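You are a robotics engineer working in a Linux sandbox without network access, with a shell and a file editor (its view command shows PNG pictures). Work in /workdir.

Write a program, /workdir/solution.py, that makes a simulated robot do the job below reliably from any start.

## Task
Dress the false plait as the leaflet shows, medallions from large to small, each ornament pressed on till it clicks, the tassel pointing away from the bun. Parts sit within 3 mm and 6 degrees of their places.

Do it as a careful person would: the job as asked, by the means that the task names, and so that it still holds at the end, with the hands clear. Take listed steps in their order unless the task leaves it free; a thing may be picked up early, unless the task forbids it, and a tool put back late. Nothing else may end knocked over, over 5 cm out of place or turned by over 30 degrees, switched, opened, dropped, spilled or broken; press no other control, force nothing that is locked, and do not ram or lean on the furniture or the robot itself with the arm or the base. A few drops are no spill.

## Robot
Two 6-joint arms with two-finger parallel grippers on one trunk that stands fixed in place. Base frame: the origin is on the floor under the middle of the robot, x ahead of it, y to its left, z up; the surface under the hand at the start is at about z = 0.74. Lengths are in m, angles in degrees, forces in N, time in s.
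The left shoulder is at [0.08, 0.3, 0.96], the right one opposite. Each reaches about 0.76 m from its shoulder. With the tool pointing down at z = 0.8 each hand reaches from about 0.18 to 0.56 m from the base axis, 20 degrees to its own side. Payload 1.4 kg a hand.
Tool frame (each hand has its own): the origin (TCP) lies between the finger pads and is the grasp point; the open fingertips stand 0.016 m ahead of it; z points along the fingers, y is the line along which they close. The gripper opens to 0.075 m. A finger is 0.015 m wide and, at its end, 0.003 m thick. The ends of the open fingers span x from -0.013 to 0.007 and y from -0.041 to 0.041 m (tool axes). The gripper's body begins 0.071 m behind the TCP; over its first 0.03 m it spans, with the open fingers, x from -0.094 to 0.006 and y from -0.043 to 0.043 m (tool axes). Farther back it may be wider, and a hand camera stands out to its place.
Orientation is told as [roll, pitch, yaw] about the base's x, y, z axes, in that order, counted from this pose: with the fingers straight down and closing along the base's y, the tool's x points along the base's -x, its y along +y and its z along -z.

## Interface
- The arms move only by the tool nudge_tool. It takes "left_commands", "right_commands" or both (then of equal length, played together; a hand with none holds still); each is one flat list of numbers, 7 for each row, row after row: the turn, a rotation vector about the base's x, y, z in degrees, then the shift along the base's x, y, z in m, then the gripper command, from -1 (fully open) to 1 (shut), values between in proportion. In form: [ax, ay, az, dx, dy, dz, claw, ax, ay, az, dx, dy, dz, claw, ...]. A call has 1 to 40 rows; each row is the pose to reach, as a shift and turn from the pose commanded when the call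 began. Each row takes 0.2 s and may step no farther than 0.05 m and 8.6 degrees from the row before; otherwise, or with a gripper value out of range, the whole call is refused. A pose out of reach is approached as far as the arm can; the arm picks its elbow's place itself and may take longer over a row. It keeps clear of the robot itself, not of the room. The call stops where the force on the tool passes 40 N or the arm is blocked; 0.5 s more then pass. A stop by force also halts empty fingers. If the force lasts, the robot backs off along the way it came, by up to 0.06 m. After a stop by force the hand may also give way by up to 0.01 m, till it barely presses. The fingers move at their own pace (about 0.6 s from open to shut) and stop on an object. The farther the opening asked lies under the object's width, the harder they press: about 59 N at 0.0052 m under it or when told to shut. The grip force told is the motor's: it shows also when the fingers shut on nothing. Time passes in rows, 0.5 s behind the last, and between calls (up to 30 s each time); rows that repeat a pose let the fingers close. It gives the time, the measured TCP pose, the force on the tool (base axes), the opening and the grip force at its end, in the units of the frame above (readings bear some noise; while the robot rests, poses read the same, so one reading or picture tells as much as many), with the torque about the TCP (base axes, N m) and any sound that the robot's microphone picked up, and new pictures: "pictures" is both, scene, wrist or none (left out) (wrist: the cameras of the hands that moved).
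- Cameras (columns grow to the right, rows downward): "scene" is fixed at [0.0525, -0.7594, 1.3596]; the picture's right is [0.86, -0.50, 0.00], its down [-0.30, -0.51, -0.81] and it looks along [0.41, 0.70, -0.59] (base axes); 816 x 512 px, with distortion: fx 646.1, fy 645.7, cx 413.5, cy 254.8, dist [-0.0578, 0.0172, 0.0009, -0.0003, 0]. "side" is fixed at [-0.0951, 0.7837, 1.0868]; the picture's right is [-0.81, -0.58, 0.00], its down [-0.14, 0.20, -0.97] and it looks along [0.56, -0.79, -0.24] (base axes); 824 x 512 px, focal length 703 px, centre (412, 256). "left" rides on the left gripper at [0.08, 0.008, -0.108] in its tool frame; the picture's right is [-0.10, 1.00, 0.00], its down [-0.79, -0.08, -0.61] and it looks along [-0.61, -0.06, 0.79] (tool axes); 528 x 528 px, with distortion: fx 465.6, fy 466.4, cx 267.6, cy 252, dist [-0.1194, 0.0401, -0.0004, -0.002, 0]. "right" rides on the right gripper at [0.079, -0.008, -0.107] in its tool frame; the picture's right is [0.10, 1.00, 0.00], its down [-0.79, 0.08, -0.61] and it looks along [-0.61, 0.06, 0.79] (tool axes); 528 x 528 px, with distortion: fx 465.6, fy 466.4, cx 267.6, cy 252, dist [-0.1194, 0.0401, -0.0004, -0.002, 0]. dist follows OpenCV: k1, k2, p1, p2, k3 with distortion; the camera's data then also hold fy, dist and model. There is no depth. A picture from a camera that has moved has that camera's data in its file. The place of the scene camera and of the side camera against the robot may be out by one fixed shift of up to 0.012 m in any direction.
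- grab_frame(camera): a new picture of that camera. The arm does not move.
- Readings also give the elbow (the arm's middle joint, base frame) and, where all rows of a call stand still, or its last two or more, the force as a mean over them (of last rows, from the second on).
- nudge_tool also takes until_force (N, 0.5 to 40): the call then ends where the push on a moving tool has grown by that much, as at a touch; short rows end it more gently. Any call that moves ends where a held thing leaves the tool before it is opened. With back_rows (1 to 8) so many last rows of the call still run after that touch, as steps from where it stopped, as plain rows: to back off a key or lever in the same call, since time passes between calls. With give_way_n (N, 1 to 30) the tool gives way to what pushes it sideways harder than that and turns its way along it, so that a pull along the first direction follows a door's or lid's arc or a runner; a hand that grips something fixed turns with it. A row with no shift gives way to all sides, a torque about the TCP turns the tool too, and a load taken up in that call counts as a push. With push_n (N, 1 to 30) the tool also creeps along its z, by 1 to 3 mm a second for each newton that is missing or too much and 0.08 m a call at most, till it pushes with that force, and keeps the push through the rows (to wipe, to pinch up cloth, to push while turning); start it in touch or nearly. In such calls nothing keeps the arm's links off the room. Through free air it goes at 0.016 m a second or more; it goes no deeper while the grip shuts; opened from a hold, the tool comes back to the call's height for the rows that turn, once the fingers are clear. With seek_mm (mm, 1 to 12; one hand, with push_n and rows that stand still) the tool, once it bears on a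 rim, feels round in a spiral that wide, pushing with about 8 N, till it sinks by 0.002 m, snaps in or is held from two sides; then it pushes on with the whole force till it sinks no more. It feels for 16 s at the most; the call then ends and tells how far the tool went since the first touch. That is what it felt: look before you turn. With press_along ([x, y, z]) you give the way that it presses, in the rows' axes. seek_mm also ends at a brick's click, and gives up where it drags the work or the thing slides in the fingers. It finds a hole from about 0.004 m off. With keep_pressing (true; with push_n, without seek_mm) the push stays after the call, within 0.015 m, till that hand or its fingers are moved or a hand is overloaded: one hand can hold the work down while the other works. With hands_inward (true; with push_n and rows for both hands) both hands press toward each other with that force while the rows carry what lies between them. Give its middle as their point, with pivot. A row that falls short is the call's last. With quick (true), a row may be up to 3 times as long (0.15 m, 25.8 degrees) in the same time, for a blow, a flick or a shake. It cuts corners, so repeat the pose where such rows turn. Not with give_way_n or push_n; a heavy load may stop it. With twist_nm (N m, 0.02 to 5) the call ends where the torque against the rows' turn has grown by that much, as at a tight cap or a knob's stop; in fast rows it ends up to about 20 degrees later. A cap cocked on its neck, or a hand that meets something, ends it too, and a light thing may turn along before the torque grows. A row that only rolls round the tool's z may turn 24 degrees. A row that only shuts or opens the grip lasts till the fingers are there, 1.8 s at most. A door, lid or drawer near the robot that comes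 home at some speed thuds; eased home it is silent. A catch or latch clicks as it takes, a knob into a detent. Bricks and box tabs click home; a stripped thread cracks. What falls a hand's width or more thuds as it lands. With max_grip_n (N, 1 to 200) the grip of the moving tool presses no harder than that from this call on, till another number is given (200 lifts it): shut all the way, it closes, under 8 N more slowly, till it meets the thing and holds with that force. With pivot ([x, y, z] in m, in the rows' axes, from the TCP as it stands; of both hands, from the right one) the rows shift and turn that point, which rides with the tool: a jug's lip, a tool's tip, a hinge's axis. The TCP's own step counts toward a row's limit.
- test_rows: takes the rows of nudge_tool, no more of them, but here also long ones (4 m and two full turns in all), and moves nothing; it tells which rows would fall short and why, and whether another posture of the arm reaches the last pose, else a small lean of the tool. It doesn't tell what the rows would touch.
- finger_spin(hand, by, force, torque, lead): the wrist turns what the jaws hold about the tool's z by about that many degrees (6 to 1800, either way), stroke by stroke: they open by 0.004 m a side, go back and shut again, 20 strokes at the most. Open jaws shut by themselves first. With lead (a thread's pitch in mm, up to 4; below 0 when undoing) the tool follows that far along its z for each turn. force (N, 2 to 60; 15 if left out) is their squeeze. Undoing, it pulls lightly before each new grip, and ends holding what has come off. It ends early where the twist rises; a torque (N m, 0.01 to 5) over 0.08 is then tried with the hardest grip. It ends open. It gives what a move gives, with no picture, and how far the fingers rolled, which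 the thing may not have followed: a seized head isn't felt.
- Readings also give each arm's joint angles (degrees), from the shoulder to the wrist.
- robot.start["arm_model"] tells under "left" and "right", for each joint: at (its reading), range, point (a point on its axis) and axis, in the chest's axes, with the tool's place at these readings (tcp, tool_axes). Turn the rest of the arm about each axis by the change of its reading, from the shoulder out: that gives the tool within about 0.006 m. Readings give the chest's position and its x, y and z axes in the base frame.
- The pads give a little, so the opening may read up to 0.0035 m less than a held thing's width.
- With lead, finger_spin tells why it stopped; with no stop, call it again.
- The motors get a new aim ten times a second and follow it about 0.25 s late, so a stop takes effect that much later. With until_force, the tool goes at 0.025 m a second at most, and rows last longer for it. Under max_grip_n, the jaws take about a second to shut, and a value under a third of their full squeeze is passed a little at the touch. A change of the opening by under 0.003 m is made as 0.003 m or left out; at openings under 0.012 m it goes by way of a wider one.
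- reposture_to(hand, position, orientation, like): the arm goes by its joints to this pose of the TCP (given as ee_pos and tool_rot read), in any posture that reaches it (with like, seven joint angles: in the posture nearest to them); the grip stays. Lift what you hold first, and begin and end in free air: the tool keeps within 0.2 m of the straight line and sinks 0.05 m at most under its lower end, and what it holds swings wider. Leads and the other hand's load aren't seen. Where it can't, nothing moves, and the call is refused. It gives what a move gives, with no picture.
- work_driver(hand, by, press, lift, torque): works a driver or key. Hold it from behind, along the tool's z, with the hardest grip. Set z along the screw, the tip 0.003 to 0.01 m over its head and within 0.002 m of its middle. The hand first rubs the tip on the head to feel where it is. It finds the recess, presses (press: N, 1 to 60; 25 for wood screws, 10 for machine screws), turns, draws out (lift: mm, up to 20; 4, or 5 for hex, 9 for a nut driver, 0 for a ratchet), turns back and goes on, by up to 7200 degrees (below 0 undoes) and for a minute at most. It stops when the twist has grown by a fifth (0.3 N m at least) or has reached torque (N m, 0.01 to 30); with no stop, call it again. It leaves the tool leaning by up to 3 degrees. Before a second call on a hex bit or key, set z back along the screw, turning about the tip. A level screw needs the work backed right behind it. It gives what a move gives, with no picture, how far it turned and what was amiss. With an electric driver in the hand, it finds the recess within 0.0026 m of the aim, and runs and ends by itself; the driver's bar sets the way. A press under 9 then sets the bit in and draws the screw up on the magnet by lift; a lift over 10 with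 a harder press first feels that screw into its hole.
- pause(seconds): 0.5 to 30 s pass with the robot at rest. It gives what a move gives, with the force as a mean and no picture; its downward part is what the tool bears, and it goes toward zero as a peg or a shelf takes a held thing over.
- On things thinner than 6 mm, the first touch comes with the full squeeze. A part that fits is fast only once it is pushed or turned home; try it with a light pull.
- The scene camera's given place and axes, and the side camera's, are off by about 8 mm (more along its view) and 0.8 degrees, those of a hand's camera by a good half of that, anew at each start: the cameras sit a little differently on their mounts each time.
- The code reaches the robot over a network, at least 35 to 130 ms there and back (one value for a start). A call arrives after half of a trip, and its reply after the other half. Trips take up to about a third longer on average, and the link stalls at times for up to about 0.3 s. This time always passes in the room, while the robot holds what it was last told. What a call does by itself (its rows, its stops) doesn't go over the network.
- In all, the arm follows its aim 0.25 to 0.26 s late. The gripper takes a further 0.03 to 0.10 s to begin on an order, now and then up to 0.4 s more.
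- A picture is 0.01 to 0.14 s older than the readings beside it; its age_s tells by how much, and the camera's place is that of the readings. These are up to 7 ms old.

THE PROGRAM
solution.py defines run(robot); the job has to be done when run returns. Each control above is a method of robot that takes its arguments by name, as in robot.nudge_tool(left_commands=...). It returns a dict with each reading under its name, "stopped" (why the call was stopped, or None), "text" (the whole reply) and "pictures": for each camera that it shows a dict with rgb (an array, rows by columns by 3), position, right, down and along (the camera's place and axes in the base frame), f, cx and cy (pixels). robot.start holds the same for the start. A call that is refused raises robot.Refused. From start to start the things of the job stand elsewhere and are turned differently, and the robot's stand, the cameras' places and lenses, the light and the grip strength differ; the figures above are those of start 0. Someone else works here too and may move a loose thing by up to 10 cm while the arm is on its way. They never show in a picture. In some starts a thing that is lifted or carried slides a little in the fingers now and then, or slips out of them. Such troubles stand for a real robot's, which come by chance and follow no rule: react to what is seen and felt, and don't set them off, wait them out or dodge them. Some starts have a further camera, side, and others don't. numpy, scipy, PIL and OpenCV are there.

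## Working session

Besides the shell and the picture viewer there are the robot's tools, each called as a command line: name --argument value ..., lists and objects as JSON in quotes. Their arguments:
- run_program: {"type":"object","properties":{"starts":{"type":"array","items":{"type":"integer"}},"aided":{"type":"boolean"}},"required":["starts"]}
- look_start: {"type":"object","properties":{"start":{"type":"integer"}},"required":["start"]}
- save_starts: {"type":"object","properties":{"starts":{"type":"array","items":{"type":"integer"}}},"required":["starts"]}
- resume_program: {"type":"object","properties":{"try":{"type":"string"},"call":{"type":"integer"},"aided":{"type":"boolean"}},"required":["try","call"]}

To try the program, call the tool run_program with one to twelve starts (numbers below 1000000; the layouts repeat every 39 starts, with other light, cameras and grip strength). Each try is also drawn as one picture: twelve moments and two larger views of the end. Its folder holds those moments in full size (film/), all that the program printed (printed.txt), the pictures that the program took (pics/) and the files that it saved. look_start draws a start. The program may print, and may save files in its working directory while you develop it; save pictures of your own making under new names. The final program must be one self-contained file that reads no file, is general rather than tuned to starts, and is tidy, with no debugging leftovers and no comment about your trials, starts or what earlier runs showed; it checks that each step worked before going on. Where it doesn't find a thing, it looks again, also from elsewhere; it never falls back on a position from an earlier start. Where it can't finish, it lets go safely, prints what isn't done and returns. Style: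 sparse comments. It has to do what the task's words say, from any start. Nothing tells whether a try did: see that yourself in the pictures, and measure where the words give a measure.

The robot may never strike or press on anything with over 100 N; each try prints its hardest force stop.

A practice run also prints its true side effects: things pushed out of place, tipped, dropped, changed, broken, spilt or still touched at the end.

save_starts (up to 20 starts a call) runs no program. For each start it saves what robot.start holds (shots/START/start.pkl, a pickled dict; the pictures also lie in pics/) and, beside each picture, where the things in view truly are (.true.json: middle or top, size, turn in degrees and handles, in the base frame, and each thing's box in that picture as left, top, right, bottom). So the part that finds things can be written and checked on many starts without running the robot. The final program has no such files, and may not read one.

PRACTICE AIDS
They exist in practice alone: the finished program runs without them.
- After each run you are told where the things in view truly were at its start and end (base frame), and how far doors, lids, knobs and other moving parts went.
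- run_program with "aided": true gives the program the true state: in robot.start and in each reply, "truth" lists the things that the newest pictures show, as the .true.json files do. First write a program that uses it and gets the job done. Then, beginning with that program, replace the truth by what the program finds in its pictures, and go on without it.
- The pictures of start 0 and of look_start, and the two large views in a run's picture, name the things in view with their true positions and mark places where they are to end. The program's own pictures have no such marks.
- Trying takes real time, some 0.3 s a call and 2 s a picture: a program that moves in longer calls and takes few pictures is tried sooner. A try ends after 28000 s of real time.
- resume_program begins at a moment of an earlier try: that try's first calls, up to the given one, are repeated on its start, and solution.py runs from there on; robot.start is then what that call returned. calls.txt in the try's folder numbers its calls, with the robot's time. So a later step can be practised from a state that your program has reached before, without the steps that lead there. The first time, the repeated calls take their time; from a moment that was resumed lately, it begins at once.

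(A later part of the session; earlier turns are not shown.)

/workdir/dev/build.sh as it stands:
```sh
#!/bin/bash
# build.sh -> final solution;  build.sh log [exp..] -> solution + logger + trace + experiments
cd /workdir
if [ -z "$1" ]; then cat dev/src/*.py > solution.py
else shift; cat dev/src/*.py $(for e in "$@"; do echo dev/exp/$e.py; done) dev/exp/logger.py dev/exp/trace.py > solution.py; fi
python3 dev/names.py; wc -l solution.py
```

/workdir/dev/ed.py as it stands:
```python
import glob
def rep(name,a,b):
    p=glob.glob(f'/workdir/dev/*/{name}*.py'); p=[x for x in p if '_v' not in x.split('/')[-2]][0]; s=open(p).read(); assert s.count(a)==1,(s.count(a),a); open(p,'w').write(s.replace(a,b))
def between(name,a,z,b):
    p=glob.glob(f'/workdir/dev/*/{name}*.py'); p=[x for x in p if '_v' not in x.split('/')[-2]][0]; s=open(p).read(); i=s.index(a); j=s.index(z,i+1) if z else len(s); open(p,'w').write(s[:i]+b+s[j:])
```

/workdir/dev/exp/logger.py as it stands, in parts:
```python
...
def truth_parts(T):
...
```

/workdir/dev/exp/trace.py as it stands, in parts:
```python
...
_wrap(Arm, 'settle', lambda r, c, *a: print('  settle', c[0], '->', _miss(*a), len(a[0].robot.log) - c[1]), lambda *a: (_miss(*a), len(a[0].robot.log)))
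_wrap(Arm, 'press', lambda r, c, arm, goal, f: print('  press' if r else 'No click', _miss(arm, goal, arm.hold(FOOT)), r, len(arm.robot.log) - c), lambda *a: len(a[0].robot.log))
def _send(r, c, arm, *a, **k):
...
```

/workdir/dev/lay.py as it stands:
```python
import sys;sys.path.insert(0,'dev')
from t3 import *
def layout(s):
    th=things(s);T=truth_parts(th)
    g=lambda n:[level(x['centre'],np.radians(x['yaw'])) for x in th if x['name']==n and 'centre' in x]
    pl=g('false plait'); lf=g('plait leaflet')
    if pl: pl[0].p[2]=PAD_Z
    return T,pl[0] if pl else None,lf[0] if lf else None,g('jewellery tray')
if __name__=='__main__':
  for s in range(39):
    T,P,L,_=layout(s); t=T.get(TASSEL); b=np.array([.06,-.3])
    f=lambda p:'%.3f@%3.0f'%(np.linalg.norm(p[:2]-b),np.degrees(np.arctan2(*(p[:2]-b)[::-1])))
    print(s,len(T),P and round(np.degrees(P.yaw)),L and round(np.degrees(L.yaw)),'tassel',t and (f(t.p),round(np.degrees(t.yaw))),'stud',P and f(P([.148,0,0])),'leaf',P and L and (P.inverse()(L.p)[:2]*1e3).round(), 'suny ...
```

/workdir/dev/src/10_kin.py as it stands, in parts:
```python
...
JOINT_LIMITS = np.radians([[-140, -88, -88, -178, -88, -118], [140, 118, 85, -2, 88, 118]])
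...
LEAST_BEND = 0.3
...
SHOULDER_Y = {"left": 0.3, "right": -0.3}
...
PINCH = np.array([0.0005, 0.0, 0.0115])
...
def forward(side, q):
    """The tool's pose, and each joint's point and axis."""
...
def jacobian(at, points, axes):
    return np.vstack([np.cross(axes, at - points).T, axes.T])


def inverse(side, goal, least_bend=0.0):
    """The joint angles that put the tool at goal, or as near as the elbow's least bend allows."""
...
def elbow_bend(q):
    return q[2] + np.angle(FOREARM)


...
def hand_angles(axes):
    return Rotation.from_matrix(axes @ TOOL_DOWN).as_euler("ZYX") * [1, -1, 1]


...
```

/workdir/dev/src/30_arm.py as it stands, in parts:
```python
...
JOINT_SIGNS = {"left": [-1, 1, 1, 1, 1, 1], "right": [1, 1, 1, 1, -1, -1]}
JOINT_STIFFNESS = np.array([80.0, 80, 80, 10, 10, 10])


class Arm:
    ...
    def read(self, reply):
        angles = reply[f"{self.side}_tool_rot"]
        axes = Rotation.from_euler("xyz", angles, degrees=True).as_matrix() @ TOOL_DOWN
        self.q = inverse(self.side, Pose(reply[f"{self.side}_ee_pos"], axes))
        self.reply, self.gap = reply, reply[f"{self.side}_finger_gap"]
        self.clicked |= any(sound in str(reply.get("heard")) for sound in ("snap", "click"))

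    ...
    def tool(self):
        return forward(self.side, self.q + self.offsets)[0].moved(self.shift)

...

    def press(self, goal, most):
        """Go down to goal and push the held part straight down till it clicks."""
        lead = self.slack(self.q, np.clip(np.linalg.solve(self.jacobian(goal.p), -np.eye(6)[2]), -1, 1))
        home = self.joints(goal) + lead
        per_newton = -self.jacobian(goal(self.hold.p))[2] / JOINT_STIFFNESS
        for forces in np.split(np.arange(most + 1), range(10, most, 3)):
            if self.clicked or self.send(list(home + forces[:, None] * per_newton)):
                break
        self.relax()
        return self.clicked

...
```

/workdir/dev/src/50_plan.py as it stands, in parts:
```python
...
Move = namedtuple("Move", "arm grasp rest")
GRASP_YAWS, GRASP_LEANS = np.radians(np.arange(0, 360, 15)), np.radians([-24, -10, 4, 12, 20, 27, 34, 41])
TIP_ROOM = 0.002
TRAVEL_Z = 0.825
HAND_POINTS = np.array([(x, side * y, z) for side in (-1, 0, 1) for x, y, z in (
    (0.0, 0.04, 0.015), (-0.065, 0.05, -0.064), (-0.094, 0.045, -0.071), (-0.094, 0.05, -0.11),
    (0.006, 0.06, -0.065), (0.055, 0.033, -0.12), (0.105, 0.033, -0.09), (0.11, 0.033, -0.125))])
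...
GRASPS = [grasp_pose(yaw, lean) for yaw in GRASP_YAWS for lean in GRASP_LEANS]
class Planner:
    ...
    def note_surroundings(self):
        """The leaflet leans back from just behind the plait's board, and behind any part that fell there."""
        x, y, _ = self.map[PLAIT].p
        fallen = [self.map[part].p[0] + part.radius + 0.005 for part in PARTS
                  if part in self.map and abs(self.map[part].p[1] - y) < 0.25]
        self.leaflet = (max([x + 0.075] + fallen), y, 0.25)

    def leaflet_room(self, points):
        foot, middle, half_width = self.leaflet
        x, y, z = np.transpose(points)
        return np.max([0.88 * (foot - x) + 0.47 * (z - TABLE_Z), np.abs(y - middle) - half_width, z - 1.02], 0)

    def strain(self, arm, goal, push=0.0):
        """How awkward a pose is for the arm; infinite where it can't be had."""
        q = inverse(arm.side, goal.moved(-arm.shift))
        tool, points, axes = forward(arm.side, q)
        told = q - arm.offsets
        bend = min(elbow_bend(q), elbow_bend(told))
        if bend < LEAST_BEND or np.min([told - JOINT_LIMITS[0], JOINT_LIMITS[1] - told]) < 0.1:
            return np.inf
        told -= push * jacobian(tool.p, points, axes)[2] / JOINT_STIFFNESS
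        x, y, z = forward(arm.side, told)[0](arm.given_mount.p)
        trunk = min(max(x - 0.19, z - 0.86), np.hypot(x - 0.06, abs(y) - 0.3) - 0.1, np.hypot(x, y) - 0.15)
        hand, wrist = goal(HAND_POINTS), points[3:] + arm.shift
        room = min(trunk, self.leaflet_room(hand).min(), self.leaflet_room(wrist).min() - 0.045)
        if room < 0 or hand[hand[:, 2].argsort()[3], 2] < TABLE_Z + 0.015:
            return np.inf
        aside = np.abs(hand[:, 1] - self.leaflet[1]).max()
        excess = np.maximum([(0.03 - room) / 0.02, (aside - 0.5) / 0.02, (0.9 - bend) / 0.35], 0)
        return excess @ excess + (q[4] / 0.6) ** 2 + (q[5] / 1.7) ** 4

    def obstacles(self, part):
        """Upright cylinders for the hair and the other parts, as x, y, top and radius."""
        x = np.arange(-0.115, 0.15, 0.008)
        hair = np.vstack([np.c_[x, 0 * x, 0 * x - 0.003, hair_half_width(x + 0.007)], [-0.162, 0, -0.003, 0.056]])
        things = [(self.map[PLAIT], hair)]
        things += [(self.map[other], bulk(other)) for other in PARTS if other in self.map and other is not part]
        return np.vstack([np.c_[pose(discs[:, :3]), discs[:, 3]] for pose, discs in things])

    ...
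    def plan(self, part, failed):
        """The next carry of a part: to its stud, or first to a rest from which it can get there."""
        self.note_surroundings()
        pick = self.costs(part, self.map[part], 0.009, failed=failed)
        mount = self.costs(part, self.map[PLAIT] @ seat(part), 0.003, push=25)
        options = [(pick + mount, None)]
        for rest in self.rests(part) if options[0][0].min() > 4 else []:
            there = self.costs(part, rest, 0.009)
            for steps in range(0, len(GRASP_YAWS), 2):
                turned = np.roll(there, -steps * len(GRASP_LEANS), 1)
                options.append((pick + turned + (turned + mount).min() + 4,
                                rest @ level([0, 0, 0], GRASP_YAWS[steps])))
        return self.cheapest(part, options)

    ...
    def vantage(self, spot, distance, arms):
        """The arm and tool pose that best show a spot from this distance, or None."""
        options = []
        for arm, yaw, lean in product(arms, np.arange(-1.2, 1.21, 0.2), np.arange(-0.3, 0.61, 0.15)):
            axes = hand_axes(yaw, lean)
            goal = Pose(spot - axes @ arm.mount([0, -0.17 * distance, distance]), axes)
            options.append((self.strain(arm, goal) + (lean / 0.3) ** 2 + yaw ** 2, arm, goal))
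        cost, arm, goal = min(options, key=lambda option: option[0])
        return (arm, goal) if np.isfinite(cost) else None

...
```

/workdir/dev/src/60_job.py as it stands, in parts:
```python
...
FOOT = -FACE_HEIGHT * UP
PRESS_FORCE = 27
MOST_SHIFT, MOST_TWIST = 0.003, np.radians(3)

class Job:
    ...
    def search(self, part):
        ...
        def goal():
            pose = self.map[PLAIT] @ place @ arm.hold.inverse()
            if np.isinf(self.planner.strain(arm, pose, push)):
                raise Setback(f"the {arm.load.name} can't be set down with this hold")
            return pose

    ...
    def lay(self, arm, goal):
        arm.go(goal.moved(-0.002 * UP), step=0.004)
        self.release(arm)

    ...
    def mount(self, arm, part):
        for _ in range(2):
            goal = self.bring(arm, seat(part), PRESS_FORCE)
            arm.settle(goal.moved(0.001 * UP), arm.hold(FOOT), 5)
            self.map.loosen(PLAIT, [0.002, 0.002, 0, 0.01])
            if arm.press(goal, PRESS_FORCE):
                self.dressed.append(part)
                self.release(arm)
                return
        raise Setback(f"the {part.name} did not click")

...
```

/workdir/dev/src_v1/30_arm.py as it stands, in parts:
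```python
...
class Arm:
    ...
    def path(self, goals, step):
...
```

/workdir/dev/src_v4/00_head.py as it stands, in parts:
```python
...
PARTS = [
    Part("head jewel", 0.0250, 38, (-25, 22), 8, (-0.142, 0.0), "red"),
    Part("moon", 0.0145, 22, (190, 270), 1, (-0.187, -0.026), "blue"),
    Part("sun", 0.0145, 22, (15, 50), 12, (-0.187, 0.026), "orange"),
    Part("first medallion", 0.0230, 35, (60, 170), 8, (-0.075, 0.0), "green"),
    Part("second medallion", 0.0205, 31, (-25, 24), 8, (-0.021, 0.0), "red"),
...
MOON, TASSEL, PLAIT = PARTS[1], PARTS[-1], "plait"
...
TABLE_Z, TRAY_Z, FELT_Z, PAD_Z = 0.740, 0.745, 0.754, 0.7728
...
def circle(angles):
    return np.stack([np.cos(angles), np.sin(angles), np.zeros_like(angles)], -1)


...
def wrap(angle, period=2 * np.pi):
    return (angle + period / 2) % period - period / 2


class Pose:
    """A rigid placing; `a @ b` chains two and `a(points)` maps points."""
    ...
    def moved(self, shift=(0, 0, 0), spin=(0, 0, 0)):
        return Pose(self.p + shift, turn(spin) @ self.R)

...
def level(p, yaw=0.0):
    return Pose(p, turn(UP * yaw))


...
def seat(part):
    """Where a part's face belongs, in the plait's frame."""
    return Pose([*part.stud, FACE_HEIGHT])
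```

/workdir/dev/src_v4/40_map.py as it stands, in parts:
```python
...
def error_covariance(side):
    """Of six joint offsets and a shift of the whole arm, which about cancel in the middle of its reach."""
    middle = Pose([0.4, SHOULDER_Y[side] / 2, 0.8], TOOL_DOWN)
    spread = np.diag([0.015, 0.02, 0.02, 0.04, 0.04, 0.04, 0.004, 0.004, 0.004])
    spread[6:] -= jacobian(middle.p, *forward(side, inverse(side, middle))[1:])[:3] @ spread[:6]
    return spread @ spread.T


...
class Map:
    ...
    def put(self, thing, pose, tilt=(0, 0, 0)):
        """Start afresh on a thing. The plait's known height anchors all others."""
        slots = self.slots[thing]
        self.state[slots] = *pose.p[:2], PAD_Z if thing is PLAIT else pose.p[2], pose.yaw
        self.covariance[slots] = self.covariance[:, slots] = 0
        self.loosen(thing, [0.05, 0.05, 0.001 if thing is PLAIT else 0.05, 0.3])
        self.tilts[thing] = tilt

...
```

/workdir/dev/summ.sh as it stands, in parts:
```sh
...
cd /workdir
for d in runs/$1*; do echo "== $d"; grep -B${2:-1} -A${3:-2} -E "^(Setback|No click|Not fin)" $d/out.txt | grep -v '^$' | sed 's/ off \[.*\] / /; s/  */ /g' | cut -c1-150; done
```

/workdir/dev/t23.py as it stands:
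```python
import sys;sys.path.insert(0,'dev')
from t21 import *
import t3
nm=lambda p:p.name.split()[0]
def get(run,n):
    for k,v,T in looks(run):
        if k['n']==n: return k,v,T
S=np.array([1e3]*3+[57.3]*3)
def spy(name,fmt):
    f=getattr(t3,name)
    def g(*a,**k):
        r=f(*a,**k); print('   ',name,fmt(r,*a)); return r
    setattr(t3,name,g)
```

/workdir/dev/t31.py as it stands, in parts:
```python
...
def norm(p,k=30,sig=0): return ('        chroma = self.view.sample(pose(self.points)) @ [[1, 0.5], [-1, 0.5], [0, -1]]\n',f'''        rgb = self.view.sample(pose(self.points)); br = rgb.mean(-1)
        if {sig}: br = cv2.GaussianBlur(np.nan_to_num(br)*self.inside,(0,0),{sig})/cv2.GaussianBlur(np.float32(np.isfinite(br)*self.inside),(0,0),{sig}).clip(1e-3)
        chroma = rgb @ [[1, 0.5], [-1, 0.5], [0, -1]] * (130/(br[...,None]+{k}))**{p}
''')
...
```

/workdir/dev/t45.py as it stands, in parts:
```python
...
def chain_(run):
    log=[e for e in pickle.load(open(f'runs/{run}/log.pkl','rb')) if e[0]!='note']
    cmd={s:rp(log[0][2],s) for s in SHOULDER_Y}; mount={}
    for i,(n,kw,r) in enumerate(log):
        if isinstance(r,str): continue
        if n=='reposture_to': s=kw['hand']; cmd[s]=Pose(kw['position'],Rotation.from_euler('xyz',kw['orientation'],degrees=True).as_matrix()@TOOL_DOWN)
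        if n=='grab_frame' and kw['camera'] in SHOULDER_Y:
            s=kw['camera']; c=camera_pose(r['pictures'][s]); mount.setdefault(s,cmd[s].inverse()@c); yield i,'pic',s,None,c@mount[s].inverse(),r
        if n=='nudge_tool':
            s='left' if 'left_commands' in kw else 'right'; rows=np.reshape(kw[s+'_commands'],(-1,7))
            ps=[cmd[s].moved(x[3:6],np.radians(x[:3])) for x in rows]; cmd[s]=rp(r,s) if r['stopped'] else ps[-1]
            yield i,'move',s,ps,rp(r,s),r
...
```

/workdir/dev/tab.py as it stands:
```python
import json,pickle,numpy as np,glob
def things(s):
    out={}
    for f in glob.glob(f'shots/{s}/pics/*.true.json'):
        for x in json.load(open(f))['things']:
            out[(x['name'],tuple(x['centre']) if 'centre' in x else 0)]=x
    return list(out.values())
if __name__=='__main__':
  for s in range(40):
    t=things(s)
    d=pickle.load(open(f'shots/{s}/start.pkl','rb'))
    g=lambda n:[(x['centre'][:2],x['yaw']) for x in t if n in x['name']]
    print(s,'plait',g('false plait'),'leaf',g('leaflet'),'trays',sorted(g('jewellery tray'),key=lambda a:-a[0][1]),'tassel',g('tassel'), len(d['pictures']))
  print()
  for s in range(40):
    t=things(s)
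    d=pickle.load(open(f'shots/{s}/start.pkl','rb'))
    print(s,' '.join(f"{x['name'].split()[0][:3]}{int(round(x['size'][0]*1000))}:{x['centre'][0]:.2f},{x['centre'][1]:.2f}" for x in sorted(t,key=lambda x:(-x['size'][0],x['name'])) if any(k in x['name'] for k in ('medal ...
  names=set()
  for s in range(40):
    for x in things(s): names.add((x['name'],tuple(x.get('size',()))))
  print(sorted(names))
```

```bash
cd /workdir; cat dev/t16.py | head -20; cat > dev/t50.py <<'E'
import sys,pickle,glob,types;sys.path.insert(0,'dev')
for f in sorted(glob.glob('dev/src/*.py')): exec(compile(open(f).read(),f,'exec'))
np.set_printoptions(precision=3,suppress=True,linewidth=200)
P=lambda d: Pose(d['p'],d['R']); nm=lambda t: t if isinstance(t,str) else t.name.split()[0]
def load(run,n=1e9):
    log=pickle.load(open(f'runs/{run}/log.pkl','rb')); st=log[0][2]
    robot=types.SimpleNamespace(start=st,grab_frame=lambda camera:st); job=Job(robot)
    for e in log:
        if e[0]=='note' and e[1]=='look' and e[2]['n']<=n:
            k=e[2]; arm=job.arms[k['side']=='right']; arm.offsets[:]=k['offsets']; arm.shift[:]=k['tool']['p']-forward(arm.side,k['q']+k['offsets'])[0].p; arm.mount=P(k['mount']); arm.q=k['q']; arm.hold=k['hold'] and P(k['hold'])
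    for t in [PLAIT]+PARTS:
        if nm(t) in k['map']: job.map.put(t,P(k['map'][nm(t)]))
    job.dressed=PARTS[:k['dressed']]; job.planner.note_surroundings(); return job
def why(self,arm,goal,push=0):
    q=inverse(arm.side,goal.moved(-arm.shift)); tool,points,axes=forward(arm.side,q); told=q-arm.offsets
    lim=np.min([told-JOINT_LIMITS[0],JOINT_LIMITS[1]-told]); told=told-push*jacobian(tool.p,points,axes)[2]/JOINT_STIFFNESS
    x,y,z=forward(arm.side,told)[0](arm.given_mount.p); hand,wrist=goal(HAND_POINTS),points[3:]+arm.shift
    return dict(short=np.linalg.norm(tool.p+arm.shift-goal.p),bend=min(elbow_bend(q),elbow_bend(told)),lim=lim,trunk=min(max(x-0.19,z-0.86),np.hypot(x-0.06,abs(y)-0.3)-0.1,np.hypot(x,y)-0.15),hand=self.leaflet_room(hand).min(),wrist=self.leaflet_room(wrist).min()-.045,low=np.sort(hand[:,2])[3]-TABLE_Z-.015)
if __name__=='__main__':
  for run in sys.argv[1:]:
    job=load(run); arm=job.arms[1]; p=job.map[PARTS[5]]; print(run,p.p,np.degrees(arm.offsets),arm.shift,np.array(job.planner.leaflet))
    for g in GRASPS:
        a=np.degrees(hand_angles((p@g).R))
        if abs(a[0])<20 and a[1]>30: print(a.round(),{k:round(float(v),3) for k,v in why(job.planner,arm,p@g).items()})
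E
python3 dev/t50.py 025_start210 025_start288; python3 - <<'E'
import sys;sys.path.insert(0,'/workdir/dev')
from tab import things
import numpy as np
R=[]
for s in range(39):
    T=things(s); L=[t for t in T if 'leaflet' in t['name']]; Pl=[t for t in T if t['name']=='false plait'][0]
    if L: R.append([s,L[0]['centre'][0]-Pl['centre'][0],L[0]['centre'][1]-Pl['centre'][1],L[0]['yaw'],L[0]['centre'][0]])
R=np.array(R); print(len(R),R.min(0),R.max(0),L[0],R[R[:,0]==15])
E
```

```text
import sys;sys.path.insert(0,'dev')
import t3
for f in sorted(t3.glob.glob('dev/src/[345]*.py')): exec(compile(open(f).read(),f,'exec'),vars(t3))
from t3 import *
from lay import layout
class A:
    def __init__(s,side): s.side=side;s.offsets=np.zeros(6);s.shift=np.zeros(3);s.given_mount=s.mount=Pose([.08,0,-.108],np.transpose([[0,1,0],[-.79,0,-.61],[-.61,0,.79]]))
for s in eval(sys.argv[1]):
    T,P,L,_=layout(s); m=Map(); m.put(PLAIT,P); pl=Planner([A('left'),A('right')],m); pl.note_surroundings()
    for p in PARTS: m.put(p,level(T[p].p,P.yaw+wrap(T[p].yaw-P.yaw,2*np.pi/p.folds)))
    o=f'{s:2d} ';t0=time.time()
    for p in PARTS:
        o+='|'
        for k in range(3):
            try: mv=pl.plan(p,[])
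            except Setback: o+=' FAIL'; break
            dest=mv.rest or P@seat(p); i=GRASPS.index(mv.grasp); a=pl.arms.index(mv.arm)
            c=pl.costs(p,m[p],.009)[a,i]+pl.costs(p,dest,.009 if mv.rest else .003,0 if mv.rest else 25)[a,i]
            o+='%s%.0f/%.0f:%.0f%s'%(mv.arm.side[0].upper(),*np.degrees(hand_angles((dest@mv.grasp).R)[:2]),c,'>' if mv.rest else '')
            m.put(p,dest)
025_start210 [ 0.683 -0.363  0.748] [-0.008  0.388 -0.449 -1.19  -2.482 -4.304] [-0.012  0.004 -0.001] [ 0.518 -0.04   0.25 ]
[-15.  34.   0.] {'short': 0.0, 'bend': 0.0, 'lim': 0.213, 'trunk': 0.369, 'hand': 0.003, 'wrist': 0.012, 'low': 0.016}
[-15.  41.   0.] {'short': 0.0, 'bend': 0.653, 'lim': 0.827, 'trunk': 0.364, 'hand': 0.001, 'wrist': 0.009, 'low': -0.002}
[-0. 34.  0.] {'short': 0.0, 'bend': 0.083, 'lim': 0.296, 'trunk': 0.37, 'hand': 0.013, 'wrist': 0.023, 'low': 0.016}
[-0. 41. -0.] {'short': 0.0, 'bend': 0.666, 'lim': 0.833, 'trunk': 0.364, 'hand': 0.013, 'wrist': 0.028, 'low': -0.002}
[15. 34.  0.] {'short': 0.006, 'bend': 0.0, 'lim': 0.213, 'trunk': 0.373, 'hand': 0.022, 'wrist': 0.038, 'low': 0.016}
[15. 41.  0.] {'short': 0.0, 'bend': 0.564, 'lim': 0.777, 'trunk': 0.373, 'hand': 0.025, 'wrist': 0.042, 'low': -0.002}
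025_start288 [ 0.68  -0.363  0.749] [ 0.092  0.511 -0.152 -1.558 -2.678 -4.258] [-0.012  0.005  0.001] [ 0.518 -0.04   0.25 ]
[-16.  34.   0.] {'short': 0.0, 'bend': 0.181, 'lim': 0.389, 'trunk': 0.368, 'hand': 0.002, 'wrist': 0.014, 'low': 0.017}
[-16.  41.  -0.] {'short': 0.0, 'bend': 0.682, 'lim': 0.84, 'trunk': 0.362, 'hand': 0.0, 'wrist': 0.008, 'low': -0.0}
[-1. 34. -0.] {'short': 0.0, 'bend': 0.222, 'lim': 0.43, 'trunk': 0.367, 'hand': 0.012, 'wrist': 0.022, 'low': 0.017}
[-1. 41.  0.] {'short': 0.0, 'bend': 0.698, 'lim': 0.847, 'trunk': 0.362, 'hand': 0.012, 'wrist': 0.027, 'low': -0.0}
[14. 34.  0.] {'short': 0.003, 'bend': 0.0, 'lim': 0.208, 'trunk': 0.373, 'hand': 0.021, 'wrist': 0.037, 'low': 0.017}
[14. 41.  0.] {'short': 0.0, 'bend': 0.604, 'lim': 0.805, 'trunk': 0.371, 'hand': 0.025, 'wrist': 0.041, 'low': -0.0}Traceback (most recent call last):
  File "<stdin>", line 8, in <module>
IndexError: list index out of range
```

```bash
cd /workdir; cat > dev/t51.py <<'E'
# what did 'someone' move
import sys,pickle,glob;sys.path.insert(0,'dev')
from t23 import *
for d in sorted(sum((glob.glob(f'runs/{a}_*') for a in sys.argv[1:]),[])):
    log=[e for e in pickle.load(open(d+'/log.pkl','rb')) if e[0]!='note' and not isinstance(e[2],str)]; first={}; done=set(); o=[]
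    for i,e in enumerate(log):
        for p,x in truth_parts(e[2].get('truth',[])).items():
            f=first.setdefault(p,x); dd=x.p-f.p
            if abs(dd[2])>.003: done.add(p)
            if p not in done and np.linalg.norm(dd)>.012: done.add(p); o.append(f'{nm(p) if p!="plait" else p} c{i} {(dd[:2]*1e3).round()} {np.degrees(wrap(x.yaw-f.yaw)):.0f}')
    if o: print(d[5:],*o)
E
python3 dev/t51.py 019 021 023 025; python3 - <<'E'
import sys;sys.path.insert(0,'dev')
from t50 import *
import re
txt=open('runs/025_start235/out.txt').read(); i=txt.index('Setback c124'); print(re.sub(r' off \[.*','',txt[i-700:i+50]))
n=int(re.findall(r'#(\d+)',txt[:i])[-1]); job=load('025_start235',n); arm=job.arms[0]
if arm.hold: print(why(job.planner,arm,job.map[PLAIT]@seat(PARTS[3])@arm.hold.inverse(),27))
E
```

```text
019_start14 moon c49 [ 21. -23.] -3
021_start2011 third c197 [ -1. -56.] 1 tassel c298 [-15.  36.] 13
021_start4027 sun c86 [-14.  51.] 2
021_start7051 sun c139 [29. -8.] -2
023_start196 fourth c244 [89. 29.] 2
023_start223 sun c142 [-2. 30.] -1
025_start210 sun c84 [ 7. 29.] 5
025_start249 head c19 [-4. 30.] 2
025_start253 sun c91 [42.  3.] 3
1  1.5 -0.3  0.2] [ 7.  1. -1.] 
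true sun [  0.7   0.1   0.2   0.    0.  180. ] 0
plan first call 109 left [-20.  20.   0.] None
#28  see first 0.97 jump [ 0.3 -3.2  0.1  0.6  0.2  0.3] res [-0.8  0.5  1. ]
#29  see first 0.97 jump [ 0.6 -0.5 -1.2  0.6 -0.2  0.3] res [-0.3  0.1  0.3]
  settle [-1.1 -1.1 -0. ] -> [ 0.2 -0.4 -0. ] 2
  settle [-2.6  0.8  1. ] -> [-0.5 -0.6 -1. ] 3
#30  held change [ 0.2 -0.4  0.5  0.4 -0.3 -0. ] pinch in part [ 0.5  0.4 -5.2] gap -1.2
  see plait 93.00 jump [-2.6 -2.   4.  -0.7  0.1  0.3] res [-0.  -0.2 -0.3]

Setback c124 the first medallion can't be set down
{'short': np.float64(1.8619006149354548e-16), 'bend': np.float64(0.6090039577682577), 'lim': np.float64(0.6738088895367411), 'trunk': np.float64(0.0009058989888456326), 'hand': np.float64(0.06679670931798298), 'wrist': np.float64(0.11921063298377137), 'low': np.float64(0.08381618882913068)}
```

```bash
cd /workdir/dev; python3 - <<'E'
from ed import *
between('50','        bend = min(elbow_bend(q)','    def obstacles','''        bend = min(elbow_bend(q), elbow_bend(told))
        play = np.min([told - JOINT_LIMITS[0], JOINT_LIMITS[1] - told])
        if bend < LEAST_BEND or play < 0.08:
            return np.inf
        told -= push * jacobian(tool.p, points, axes)[2] / JOINT_STIFFNESS
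        x, y, z = forward(arm.side, told)[0](arm.given_mount.p)
        trunk = min(max(x - 0.19, z - 0.86), np.hypot(x - 0.06, abs(y) - 0.3) - 0.1, np.hypot(x, y) - 0.15)
        hand, wrist = goal(HAND_POINTS), points[3:] + arm.shift
        leaflet = min(self.leaflet_room(hand).min(), self.leaflet_room(wrist).min() - 0.045)
        table = hand[HAND_POINTS[:, 2] < 0, 2].min() - TABLE_Z
        if min(trunk, table, leaflet + LEAFLET_MARGIN) < 0:
            return np.inf
        room, aside = min(trunk, leaflet), np.abs(hand[:, 1] - self.leaflet[1]).max()
        excess = np.maximum([(0.03 - room) / 0.02, (0.008 - room) / 0.003, (0.02 - table) / 0.005,
                             (0.9 - bend) / 0.35, (0.45 - bend) / 0.06, (0.2 - play) / 0.05,
                             (aside - 0.5) / 0.02], 0)
        return excess @ excess + (q[4] / 0.6) ** 2 + (q[5] / 1.7) ** 4

''')
rep('50','''GRASP_YAWS, GRASP_LEANS = np.radians(np.arange(0, 360, 15)), np.radians([-24, -10, 4, 12, 20, 27, 34, 41])
TIP_ROOM = 0.002
''','''GRASP_YAWS = np.radians(np.arange(0, 360, 15))
GRASP_LEANS = np.radians([-24, -10, 4, 12, 20, 27, 33, 38, 42, 46])
TIP_ROOM, LEAFLET_MARGIN = 0.002, 0.025
''')
rep('50','return (arm, goal) if np.isfinite(cost) else None','return (arm, goal) if cost < 25 else None')
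E
cd ..; cat > dev/t52.py <<'E'
# planner under random arm errors and displaced parts
import sys;sys.path.insert(0,'dev')
from t50 import *
import t3,lay,time
from multiprocessing import Pool
st=pickle.load(open('runs/025_start210/log.pkl','rb'))[0][2]
def one(a):
    s,seed=a; g=np.random.default_rng(seed); T,Pl,L,_=lay.layout(s); job=Job(types.SimpleNamespace(start=st,grab_frame=lambda camera:st)); m=job.map; pl=job.planner
    Pl=Pose(Pl.p,Pl.R); T={q:Pose(x.p,x.R) for p,x in T.items() for q in PARTS if tuple(q)==tuple(p)}
    for arm in job.arms: m.errors[arm.side][:]=g.multivariate_normal(np.zeros(9),error_covariance(arm.side))
    m.put(PLAIT,Pl)
    for p in PARTS: m.put(p,level(T[p].p,Pl.yaw+wrap(T[p].yaw-Pl.yaw,2*np.pi/p.folds)))
    trays=[t for t in t3.things(s) if 'tray' in t['name']]; o=[]
    for p in PARTS:
        for _ in range(99):
            c=T[p].p+g.uniform(.03,.1)*circle(g.uniform(0,7))
            if any((np.abs(level(t['centre'],np.radians(t['yaw'])).inverse()(c)[:2])<np.array(t['size'][:2])/2-.008-p.radius).all() for t in trays) and all(np.linalg.norm(c-m[q].p)>p.radius+q.radius+.015 for q in PARTS if q is not p): m.put(p,level(c+g.normal(0,.004)*np.array([.7,0,-.7]),m[p].yaw)); break
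        for k in range(3):
            t=time.process_time()
            try: mv=pl.plan(p,[])
            except Setback: o.append(f'{nm(p)} FAIL {m[p].p}'); break
            t=time.process_time()-t; dest=mv.rest or Pl@seat(p); c=pl.strain(mv.arm,m[p]@mv.grasp),pl.strain(mv.arm,dest@mv.grasp,0 if mv.rest else 25)
            if max(c)>14: o.append(f'{nm(p)} {np.round(c)} {m[p].p[:2]} {t:.0f}s')
            m.put(p,dest)
            if not mv.rest: break
        else: o.append(nm(p)+' LOOP')
        m.put(p,Pl@seat(p))
    return s,o
if __name__=='__main__':
    for s,o in Pool(2).map(one,[(s,i) for i,s in enumerate(eval(sys.argv[1]))]):
        if o: print(s,*o,sep=' | ')
E
time OMP_NUM_THREADS=1 python3 dev/t52.py "[15]*8+[4,11,34,8,1,13]*2+list(range(39))"
```

```text
real	3m30.680s
user	6m47.308s
sys	0m0.153s
```

```bash
cd /workdir; sed -i 's/if max(c)>14:/if max(c)>float(sys.argv[2]):/' dev/t52.py; OMP_NUM_THREADS=1 python3 dev/t52.py "[15]*16" 5; python3 -c "
import sys;sys.path.insert(0,'dev')
from tab import things
print([(t['centre'],t['size'],t['yaw']) for t in things(15) if 'tray' in t['name']])"; grep -B9 -A12 "No click" runs/025_start238/out.txt | sed 's/ off \[.*\] / /; s/  */ /g' | cut -c1-130
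```

```text
15 | tassel [7. 1.] [ 0.59 -0.42] 0s
15 | tassel [8. 1.] [ 0.59 -0.42] 0s
15 | tassel [7. 0.] [ 0.59 -0.42] 0s
15 | tassel [7. 1.] [ 0.59 -0.42] 0s
15 | tassel [5. 0.] [ 0.59 -0.42] 0s
15 | tassel [7. 1.] [ 0.59 -0.42] 0s
15 | tassel [8. 1.] [ 0.59 -0.42] 0s
[([0.542, 0.319, 0.745], [0.185, 0.185, 0.011], -91.0)]
#36 held change [-0.2 -0.2 -0.2 0.4 -0.9 0.8] pinch in part [-0.2 0.1 -1.7] gap -1.4
 see plait 176.00 jump [-0.3 1.1 0.5 -0.2 0.1 0.1] res [ 0.2 -0.4 -0.2] 
#37 held change [ 0.1 -0.1 -0. -0.1 -0.1 0.1] pinch in part [-0.2 0.1 -1.7] gap -1.4
 see plait 127.00 jump [ 0.3 -0.9 1. -0.3 0.1 0. ] res [-0.1 -0. -0. ] 
#38 held change [ 0.1 -0.1 -0. 0.2 0.3 -0.1] pinch in part [-0.3 0. -1.7] gap -1.4
 see plait 99.00 jump [ 0.3 -0.4 0.1 -0.2 0.5 0.1] res [-0.2 0. 0.1] 
 settle [ 0.5 -0.7 -4.7] -> [-0.2 -0.2 4.1] 8
 settle [-0.2 -0.2 9.6] -> [-0.2 -0.8 -0.2] 5
 ! stopped in row 3 (left hand): the arm was blocked; the commanded pose is now the measured one
No click [-0.7 -0.8 0.2] False 5
#39 held change [ 0. -0.1 -0. -0.2 -0.1 0. ] pinch in part [-0.3 -0. -1.7] gap -1.4
 see plait 165.00 jump [ 0.3 1.9 -0.4 -0. 0. 0. ] res [ 0. -0.1 0. ] 
#40 held change [ 0.1 -0.1 -0. -0. -0.1 0. ] pinch in part [-0.4 -0.1 -1.6] gap -1.4
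 see plait 120.00 jump [ 0. -0.9 0.2 -0.1 -0. 0. ] res [-0.1 0.1 0.1] 
#41 held change [ 0. -0. -0. 0. 0.1 -0.1] pinch in part [-0.5 -0.1 -1.6] gap -1.4
 see plait 147.00 jump [-0.9 -0.3 -0.6 -0. 0. -0.1] res [ 0.1 -0. 0.1] 
#42 held change [ 0. -0. -0. -0. 0. 0.] pinch in part [-0.5 -0.1 -1.6] gap -1.4
 see plait 127.00 jump [-0. -0.8 -0.1 -0. 0. -0. ] res [-0.1 0.2 0.1] 
 settle [ 3.3 -1.9 8.7] -> [-0.2 -1. -0.8] 8
 settle [-0.2 -1. 4.7] -> [-0.7 -0.4 0. ] 2
 press [-0.5 -0.2 -0.4] True 5
#43 see plait 171.00 jump [ 0.4 0.4 1.7 -0.1 -0.1 -0. ] res [ 0.4 -0.5 -0.6] 
```

```bash
cd /workdir; python3 - <<'E'
s=open('dev/t52.py').read()
s=s.replace("trays=[t for t in t3.things(s) if 'tray' in t['name']]","trays=[dict(centre=(T[PARTS[a]].p+T[PARTS[b]].p)/2,yaw=np.degrees(T[PARTS[a]].yaw),size=[.185,.185]) for a,b in ((0,1),(2,3))]")
open('dev/t52.py','w').write(s)
E
OMP_NUM_THREADS=1 python3 dev/t52.py "[15]*16+[4,8,34,11]*3" 14
cat > dev/t53.py <<'E'
# presses: command displacement at click / block
import sys;sys.path.insert(0,'dev')
from t45 import *
R=[]
for d in sorted(sum((glob.glob(f'runs/{a}_*') for a in sys.argv[1:]),[])):
    prev=None
    for i,kind,s,ps,got,r in chain_(d[5:]):
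        if kind!='move': continue
        if r['stopped'] or 'snap' in str(r.get('heard')):
            e=(ps[-1]-got)*S; x=[np.hypot(got.p[0]-.06,got.p[1]-SHOULDER_Y[s])*1e3,np.linalg.norm(e[:3]),np.linalg.norm(e[3:]),r[s+'_ft_force'][2],prev[s+'_ft_force'][2],np.degrees(hand_angles(got.R)[1])]
            R.append(x)
            if r['stopped']: print(d[5:],i,np.round(x,1),r['stopped'][:60],np.degrees(inverse(s,ps[-1])-inverse(s,got)).round(1))
        prev=r
R=np.array(R); print(len(R)); print(np.percentile(R,[0,50,90,99,100],axis=0).round(1)); print(R[np.argsort(-R[:,1])[:12]].round(1))
E
python3 dev/t53.py 021 023 025
```

```text
021_start2011 298 [297.5 229.1   4.9  -0.5  -0.5  11.5] stopped in row 7 (right hand): the held thing left the tool; [ 45.3  -2.6  -0.7  12.4  -3.  -50.9]
025_start238 189 [629.1 137.6  20.1   2.6  13.7  36.3] stopped in row 3 (left hand): the arm was blocked; the comma [ 0.3  8.3  3.2  8.6 -0.5  0.3]
260
[[218.3   3.1   0.4  -0.5  -1.4   0.4]
 [462.9  62.6   8.8  16.3  13.6  19.3]
 [567.2 102.9  15.1  18.8  15.8  28.3]
 [624.5 135.6  19.4  20.7  17.1  37.9]
 [629.1 229.1  20.1  21.2  17.7  38.3]]
[[297.5 229.1   4.9  -0.5  -0.5  11.5]
 [629.1 137.6  20.1   2.6  13.7  36.3]
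 [623.9 135.9  19.7  18.5  14.8  35.5]
 [625.4 135.5  19.8  17.2  16.2  34.9]
 [591.9 127.7  18.9  19.7  15.4  33.4]
 [566.4 123.9  19.2  18.8  15.6  33. ]
 [574.4 120.9  18.5  17.3  13.9  33.1]
 [583.4 115.5  16.4  18.3  16.1  30.4]
 [547.1 115.4  17.8  17.9  14.9  37.4]
 [591.6 114.9  16.8  19.3  14.9  28.2]
 [614.5 113.4  15.7  17.2  14.6  37.1]
 [625.5 112.7  15.9  16.2  12.7  35.5]]
```

```bash
cd /workdir; cat > dev/t54.py <<'E'
import sys;sys.path.insert(0,'dev')
from t45 import *
R=[]
for d in sorted(glob.glob('runs/02[135]_*')):
    for i,kind,s,ps,got,r in chain_(d[5:]):
        if kind!='move': continue
        lag=np.degrees(inverse(s,ps[-1])-inverse(s,got)); e=(ps[-1]-got)*S
        if d.endswith('t238') and (185<i<190 or 205<i<225) and r[s+'_ft_force'][2]>5 or abs(lag[1])>7.6 or abs(lag[3])>13.5: print(d[5:],i,len(ps),r['time_s'],lag.round(1),np.linalg.norm(e[:3]).round(),r[s+'_ft_force'],r.get('heard'),bool(r['stopped']))
E
python3 dev/t54.py | tail -32
```

```text
021_start1003 216 3 361.7 [ 0.2  7.8  3.5  4.9 -0.8  0.1] 111.0 [-4.2, 3.2, 18.2] snap False
021_start5035 189 3 320.9 [0.  7.8 4.2 7.7 0.7 0. ] 136.0 [-6.4, 5.7, 18.5] snap False
023_start196 175 3 319.2 [ 0.1  7.8  3.8  1.8 -0.4  0. ] 100.0 [-3.4, 7.5, 20.7] snap False
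023_start199 72 3 130.0 [-0.1  7.8  3.2  2.9  0.1 -0. ] 97.0 [-5.5, -4.1, 19.8] snap False
023_start223 303 3 531.8 [ 0.   7.9  3.   5.6 -0.7  0.2] 110.0 [-2.6, 3.1, 18.2] snap False
025_start210 71 3 132.4 [-0.   7.8  2.9  5.9  1.8 -0.1] 111.0 [1.4, 2.3, 19.3] snap False
025_start238 187 12 318.5 [ 0.3  5.6  1.3  5.3 -0.5  0.2] 86.0 [-7.3, 7.4, 10.0] None False
025_start238 188 3 319.7 [ 0.3  6.4  2.8  6.5 -0.4  0.2] 109.0 [-2.0, 1.1, 13.7] None False
025_start238 189 3 321.4 [ 0.3  8.3  3.2  8.6 -0.5  0.3] 138.0 [-4.4, 4.5, 2.6] None True
025_start238 210 10 354.6 [ 0.1  5.4  2.9  4.5 -0.1  0.2] 92.0 [1.3, -1.5, 13.8] None False
025_start238 211 3 355.7 [ 0.2  6.5  3.8  6.1 -0.1  0.1] 115.0 [1.6, -2.5, 16.2] None False
025_start238 212 3 356.9 [0.2 7.9 3.9 8.  0.  0.1] 135.0 [-4.9, 4.7, 17.2] snap False
025_start249 248 3 441.1 [-0.   8.   3.1  5.6 -1.6  0.4] 110.0 [-0.4, 0.0, 18.6] snap False
```

```bash
cd /workdir; cat > dev/t54.py <<'E'
import sys;sys.path.insert(0,'dev')
from t45 import *
R=[];M=np.zeros(6);N=[]
for d in sorted(sum((glob.glob(f'runs/{a}_*') for a in sys.argv[1:]),[])):
    for i,kind,s,ps,got,r in chain_(d[5:]):
        if kind!='move': continue
        lag=np.degrees(inverse(s,ps[-1])-inverse(s,got))
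        if not r['stopped']: M=np.maximum(M,abs(lag))
        elif 'blocked' in r['stopped']: print('blocked',d,i,lag.round(1))
        if 'snap' in str(r.get('heard')): R.append([np.hypot(got.p[0]-.06,got.p[1]-SHOULDER_Y[s])*1e3,prev[1],lag[1],prev[3],lag[3]]); N.append((d[9:],i))
        prev=lag
R=np.array(R); print('max lag unblocked',M)
for lo in range(200,650,50):
    m=(R[:,0]>=lo)&(R[:,0]<lo+50)
    if m.any(): print(lo,m.sum(),'shoulder before',np.percentile(R[m,1],[50,90,100]).round(1),'at',np.percentile(R[m,2],[0,50,100]).round(1),'wrist before max',R[m,3].max().round(1))
E
python3 dev/t54.py 021 023 025; grep -l "blocked" runs/*/out.txt runs/*/printed.txt 2>/dev/null
```

```text
blocked runs/025_start238 189 [ 0.3  8.3  3.2  8.6 -0.5  0.3]
max lag unblocked [0.69 7.97 4.28 8.73 4.87 1.46]
200 3 shoulder before [-0.  0.  0.] at [1.9 2.  2.1] wrist before max 0.3
250 11 shoulder before [0.  2.6 2.6] at [2.1 2.7 3.2] wrist before max 0.3
300 12 shoulder before [1.4 3.7 3.9] at [-0.6  3.4  4.4] wrist before max 2.3
350 14 shoulder before [3.3 4.  4.5] at [3.2 4.1 5.2] wrist before max 0.4
400 60 shoulder before [3.8 4.7 5.1] at [3.6 4.6 5.9] wrist before max 6.8
450 67 shoulder before [4.  5.2 6.1] at [3.9 4.9 7. ] wrist before max 4.4
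500 46 shoulder before [4.7 6.1 7. ] at [4.3 5.8 7.8] wrist before max 4.8
550 41 shoulder before [5.3 6.5 6.9] at [4.6 6.5 8. ] wrist before max 6.4
600 4 shoulder before [6.  6.6 6.6] at [6.2 7.3 7.9] wrist before max 6.3
runs/014_start0/out.txt
runs/016_start0/out.txt
runs/019_start4/out.txt
runs/019_start8/out.txt
runs/022_start103/out.txt
runs/022_start104/out.txt
runs/025_start238/out.txt
```

```bash
cd /workdir; cat > dev/t55.py <<'E'
import sys,re;sys.path.insert(0,'dev')
from t45 import *
for run in '014_start0 016_start0 019_start4 019_start8 022_start103 022_start104 025_start238'.split():
    log=[e for e in pickle.load(open(f'runs/{run}/log.pkl','rb')) if e[0]!='note']
    for i,kind,s,ps,got,r in chain_(run):
        if kind!='move': continue
        if r['stopped'] and 'blocked' in r['stopped']:
            k=int(re.search(r'row (\d+)',r['stopped'])[1])-1
            e=(ps[k]-got)*S; print(run,i,k+1,len(ps),np.degrees(inverse(s,ps[k])-inverse(s,got)).round(1),np.linalg.norm(e[:3]).round(),np.linalg.norm(e[3:]).round(1),r['time_s']-t0,[x for x in log[i][1] if 'comm' not in x])
        t0=r['time_s']
E
python3 dev/t55.py; python3 - <<'E'
import pickle
log=[e for e in pickle.load(open(f'/workdir/runs/025_start238/log.pkl','rb')) if e[0]!='note']
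print([l for l in log[189][2]['text'].split('\n') if not l.startswith(('right','chest'))])
E
```

```text
014_start0 36 3 3 [-0.1 12.   5.9  5.6  0.8 -0.2] 158.0 23.5 1.2999999999999972 []
016_start0 76 3 3 [-0.1 11.3  6.4 10.5 -0.2  0.4] 179.0 28.2 1.5 []
019_start4 178 3 3 [ 0.   8.8  3.5  8.9  0.3 -0.2] 145.0 21.2 1.7000000000000455 []
019_start8 336 3 3 [ 0.2 11.5  5.6  6.1  0.3 -0.1] 158.0 23.2 1.5 []
019_start8 345 3 3 [-0.1  8.6  5.1 10.4  0.4  0.2] 152.0 24.0 1.7000000000000455 []
022_start103 448 3 3 [-0.1 10.8  6.2  4.   1.5 -0.2] 148.0 21.0 1.5 []
022_start104 390 3 3 [ 0.3 10.9  6.8  6.1 -1.1  0.2] 153.0 23.9 1.5 []
025_start238 189 3 3 [ 0.3  8.3  3.2  8.6 -0.5  0.3] 138.0 20.1 1.6999999999999886 []
['time_s: 321.4', 'left_ee_pos: [0.5061, -0.1436, 0.8024]', 'left_tool_rot: [-2.0, -36.3, -43.4]', 'left_ft_force: [-4.4, 4.5, 2.6]', 'left_moment: [-0.07, -0.03, -0.01]', 'left_finger_gap: 0.0396', 'left_grip_force: 55.1', 'left_joint angles: [44.4, 71.7, 0.0, 36.7, 35.2, 88.6, 0.8]', 'left_elbow: [0.2531, 0.1111, 1.043]', "left joints allow a turn about the tool's z of: [120.0, -120.0]", 'stops so far: 1', 'stopped in row 3 (left hand): the arm was blocked; the commanded pose is now the measured one']
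```

```bash
cd /workdir; cat > dev/t54.py <<'E'
import sys;sys.path.insert(0,'dev')
from t45 import *
R=[]
for d in sorted(sum((glob.glob(f'runs/{a}_*') for a in sys.argv[1:]),[])):
    F=0;o=[]
    for i,kind,s,ps,got,r in chain_(d[5:]):
        if kind!='move': continue
        if len(ps)>=10: F=9; q=inverse(s,ps[0]); t,pts,ax=forward(s,q); give=abs((jacobian(t(PINCH),pts,ax)[2]/[80,80,80,10,10,10])[1:4].sum())
        else: F+=3
        if 'snap' in str(r.get('heard')): R.append([give*1e3,F,np.degrees(np.linalg.norm((ps[-1]-got)[3:]))]); o.append(F)
    print(d[9:],*o,end=' | ')
R=np.array(R);print()
for lo in range(6,24,2):
    m=(R[:,0]>=lo)&(R[:,0]<lo+2)
    if m.any(): print(lo,m.sum(),'F',np.percentile(R[m,1],[0,50,90,100]).round(1),'lag',np.percentile(R[m,2],[50,100]).round(1))
E
python3 dev/t54.py 021 025
```

```text
start1003 15 12 12 15 12 12 15 12 9 | start10075 12 12 12 12 9 12 12 12 9 | start11083 9 9 9 12 9 12 15 12 12 | start12091 12 12 9 12 9 9 12 9 9 | start2011 9 12 12 12 9 12 15 12 9 | start3019 12 12 9 9 9 12 9 12 9 | start4027 12 12 12 12 9 9 15 15 9 | start5035 9 12 12 9 15 15 12 9 12 | start6043 9 15 9 15 12 9 12 9 12 | start7051 12 18 15 9 12 12 15 12 12 | start8059 9 9 9 12 12 9 12 15 9 | start9067 15 15 9 12 9 12 9 9 12 | start210 15 15 9 12 15 | start235 12 9 9 9 9 15 12 9 9 | start238 9 15 12 15 15 9 9 9 9 | start242 9 15 12 12 9 9 9 9 9 | start245 12 9 15 12 12 12 12 12 9 | start249 12 12 12 9 9 15 15 12 12 | start250 12 15 9 9 12 12 12 12 9 | start251 15 12 12 12 12 15 12 9 9 | start252 12 9 9 12 9 9 12 12 9 | start253 15 9 12 12 12 15 9 12 15 | start268 9 9 12 9 9 15 15 15 12 | start288 12 15 9 12 9 | 
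6 24 F [ 9.  10.5 12.  15. ] lag [5.1 7.3]
8 24 F [ 9. 12. 12. 15.] lag [ 7.4 12. ]
10 39 F [ 9. 12. 15. 15.] lag [ 8.8 13.3]
12 45 F [ 9.  9. 15. 15.] lag [ 8.6 14. ]
14 25 F [ 9. 12. 15. 18.] lag [10.9 16.7]
16 23 F [ 9. 12. 15. 15.] lag [14.8 17.8]
18 8 F [ 9. 12. 15. 15.] lag [14.  16.8]
20 5 F [ 9. 12. 15. 15.] lag [15.6 18.9]
22 3 F [12. 15. 15. 15.] lag [19.7 19.8]
```

```bash
cd /workdir/dev; python3 - <<'E'
from ed import *
rep('50','''        told -= push * jacobian(tool.p, points, axes)[2] / JOINT_STIFFNESS
        x, y, z = forward(arm.side, told)[0](arm.given_mount.p)
''','''        flex = -push * jacobian(tool.p, points, axes)[2] / JOINT_STIFFNESS
        x, y, z = forward(arm.side, told + flex)[0](arm.given_mount.p)
''')
rep('50','(aside - 0.5) / 0.02], 0)','(aside - 0.5) / 0.02, (flex[1:4].sum() - 0.39) / 0.035], 0)')
rep('50','push=25)','push=PRESS_FORCE)')
rep('60','PRESS_FORCE = 27\n','')
rep('30','JOINT_STIFFNESS = np.array([80.0, 80, 80, 10, 10, 10])\n','JOINT_STIFFNESS = np.array([80.0, 80, 80, 10, 10, 10])\nPRESS_FORCE = 24\n')
rep('30','def press(self, goal, most):','def press(self, goal):')
rep('30','np.split(np.arange(most + 1), range(10, most, 3))','np.split(np.arange(PRESS_FORCE + 1), range(10, PRESS_FORCE, 3))')
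rep('60','arm.press(goal, PRESS_FORCE)','arm.press(goal)')
rep('trace','lambda r, c, arm, goal, f: print','lambda r, c, arm, goal: print')
E
cd ..; sed -i 's/else 25/else 24/' dev/t16.py dev/t52.py; python3 dev/t16.py "[4,11,15,34,8,1,13,0]"; dev/build.sh log
```

```text
 4 |R-13/27:2|R17/20:0|L-28/20:0|L-28/27:4|L-28/27:3>R17/20:0|R17/20:1|L-13/27:2>R17/20:0|L-13/27:2>R17/20:0|R-73/12:1 13s
11 |R16/27:2|R16/27:2|L-29/20:0|L-29/20:1|L-29/27:3|R16/20:0|L1/20:0>R16/20:0|L1/20:0>R16/20:0|R-74/12:1 12s
15 |R-2/38:7|R13/27:3|L-32/20:0|L-17/20:0|L-2/20:2|R-2/33:6|L-17/27:2|L-32/27:4|R58/33:11 11s
34 |R16/20:0>L-14/20:0|R31/20:0>L-14/20:0|L1/20:0|L1/20:0|L-29/20:0|R46/20:1|L-29/20:1|L-29/27:2|R76/20:1 11s
 8 |R29/20:0>L-16/20:0|R29/20:0>L-16/20:0|L-1/20:0|L14/20:0|L-31/20:1|R14/27:1|L14/20:1|L-46/20:1|R74/20:1 10s
 1 |R-49/12:1|R101/12:2|R71/27:3|L-49/20:2|L-64/20:0|R-34/12:4|L-49/12:1|L-49/20:0|R101/12:1 7s
13 |R34/12:2|R64/12:1|L-56/20:0|L-41/12:1|L-56/20:0|R49/12:1|L-41/20:3|L-56/27:3|R-71/12:1 7s
 0 |R27/20:1|R42/27:2|L-33/20:0|L-33/20:0|L-63/33:4|R42/20:1|L-33/20:0|L-48/20:0|R72/12:2 10s
1426 solution.py
```

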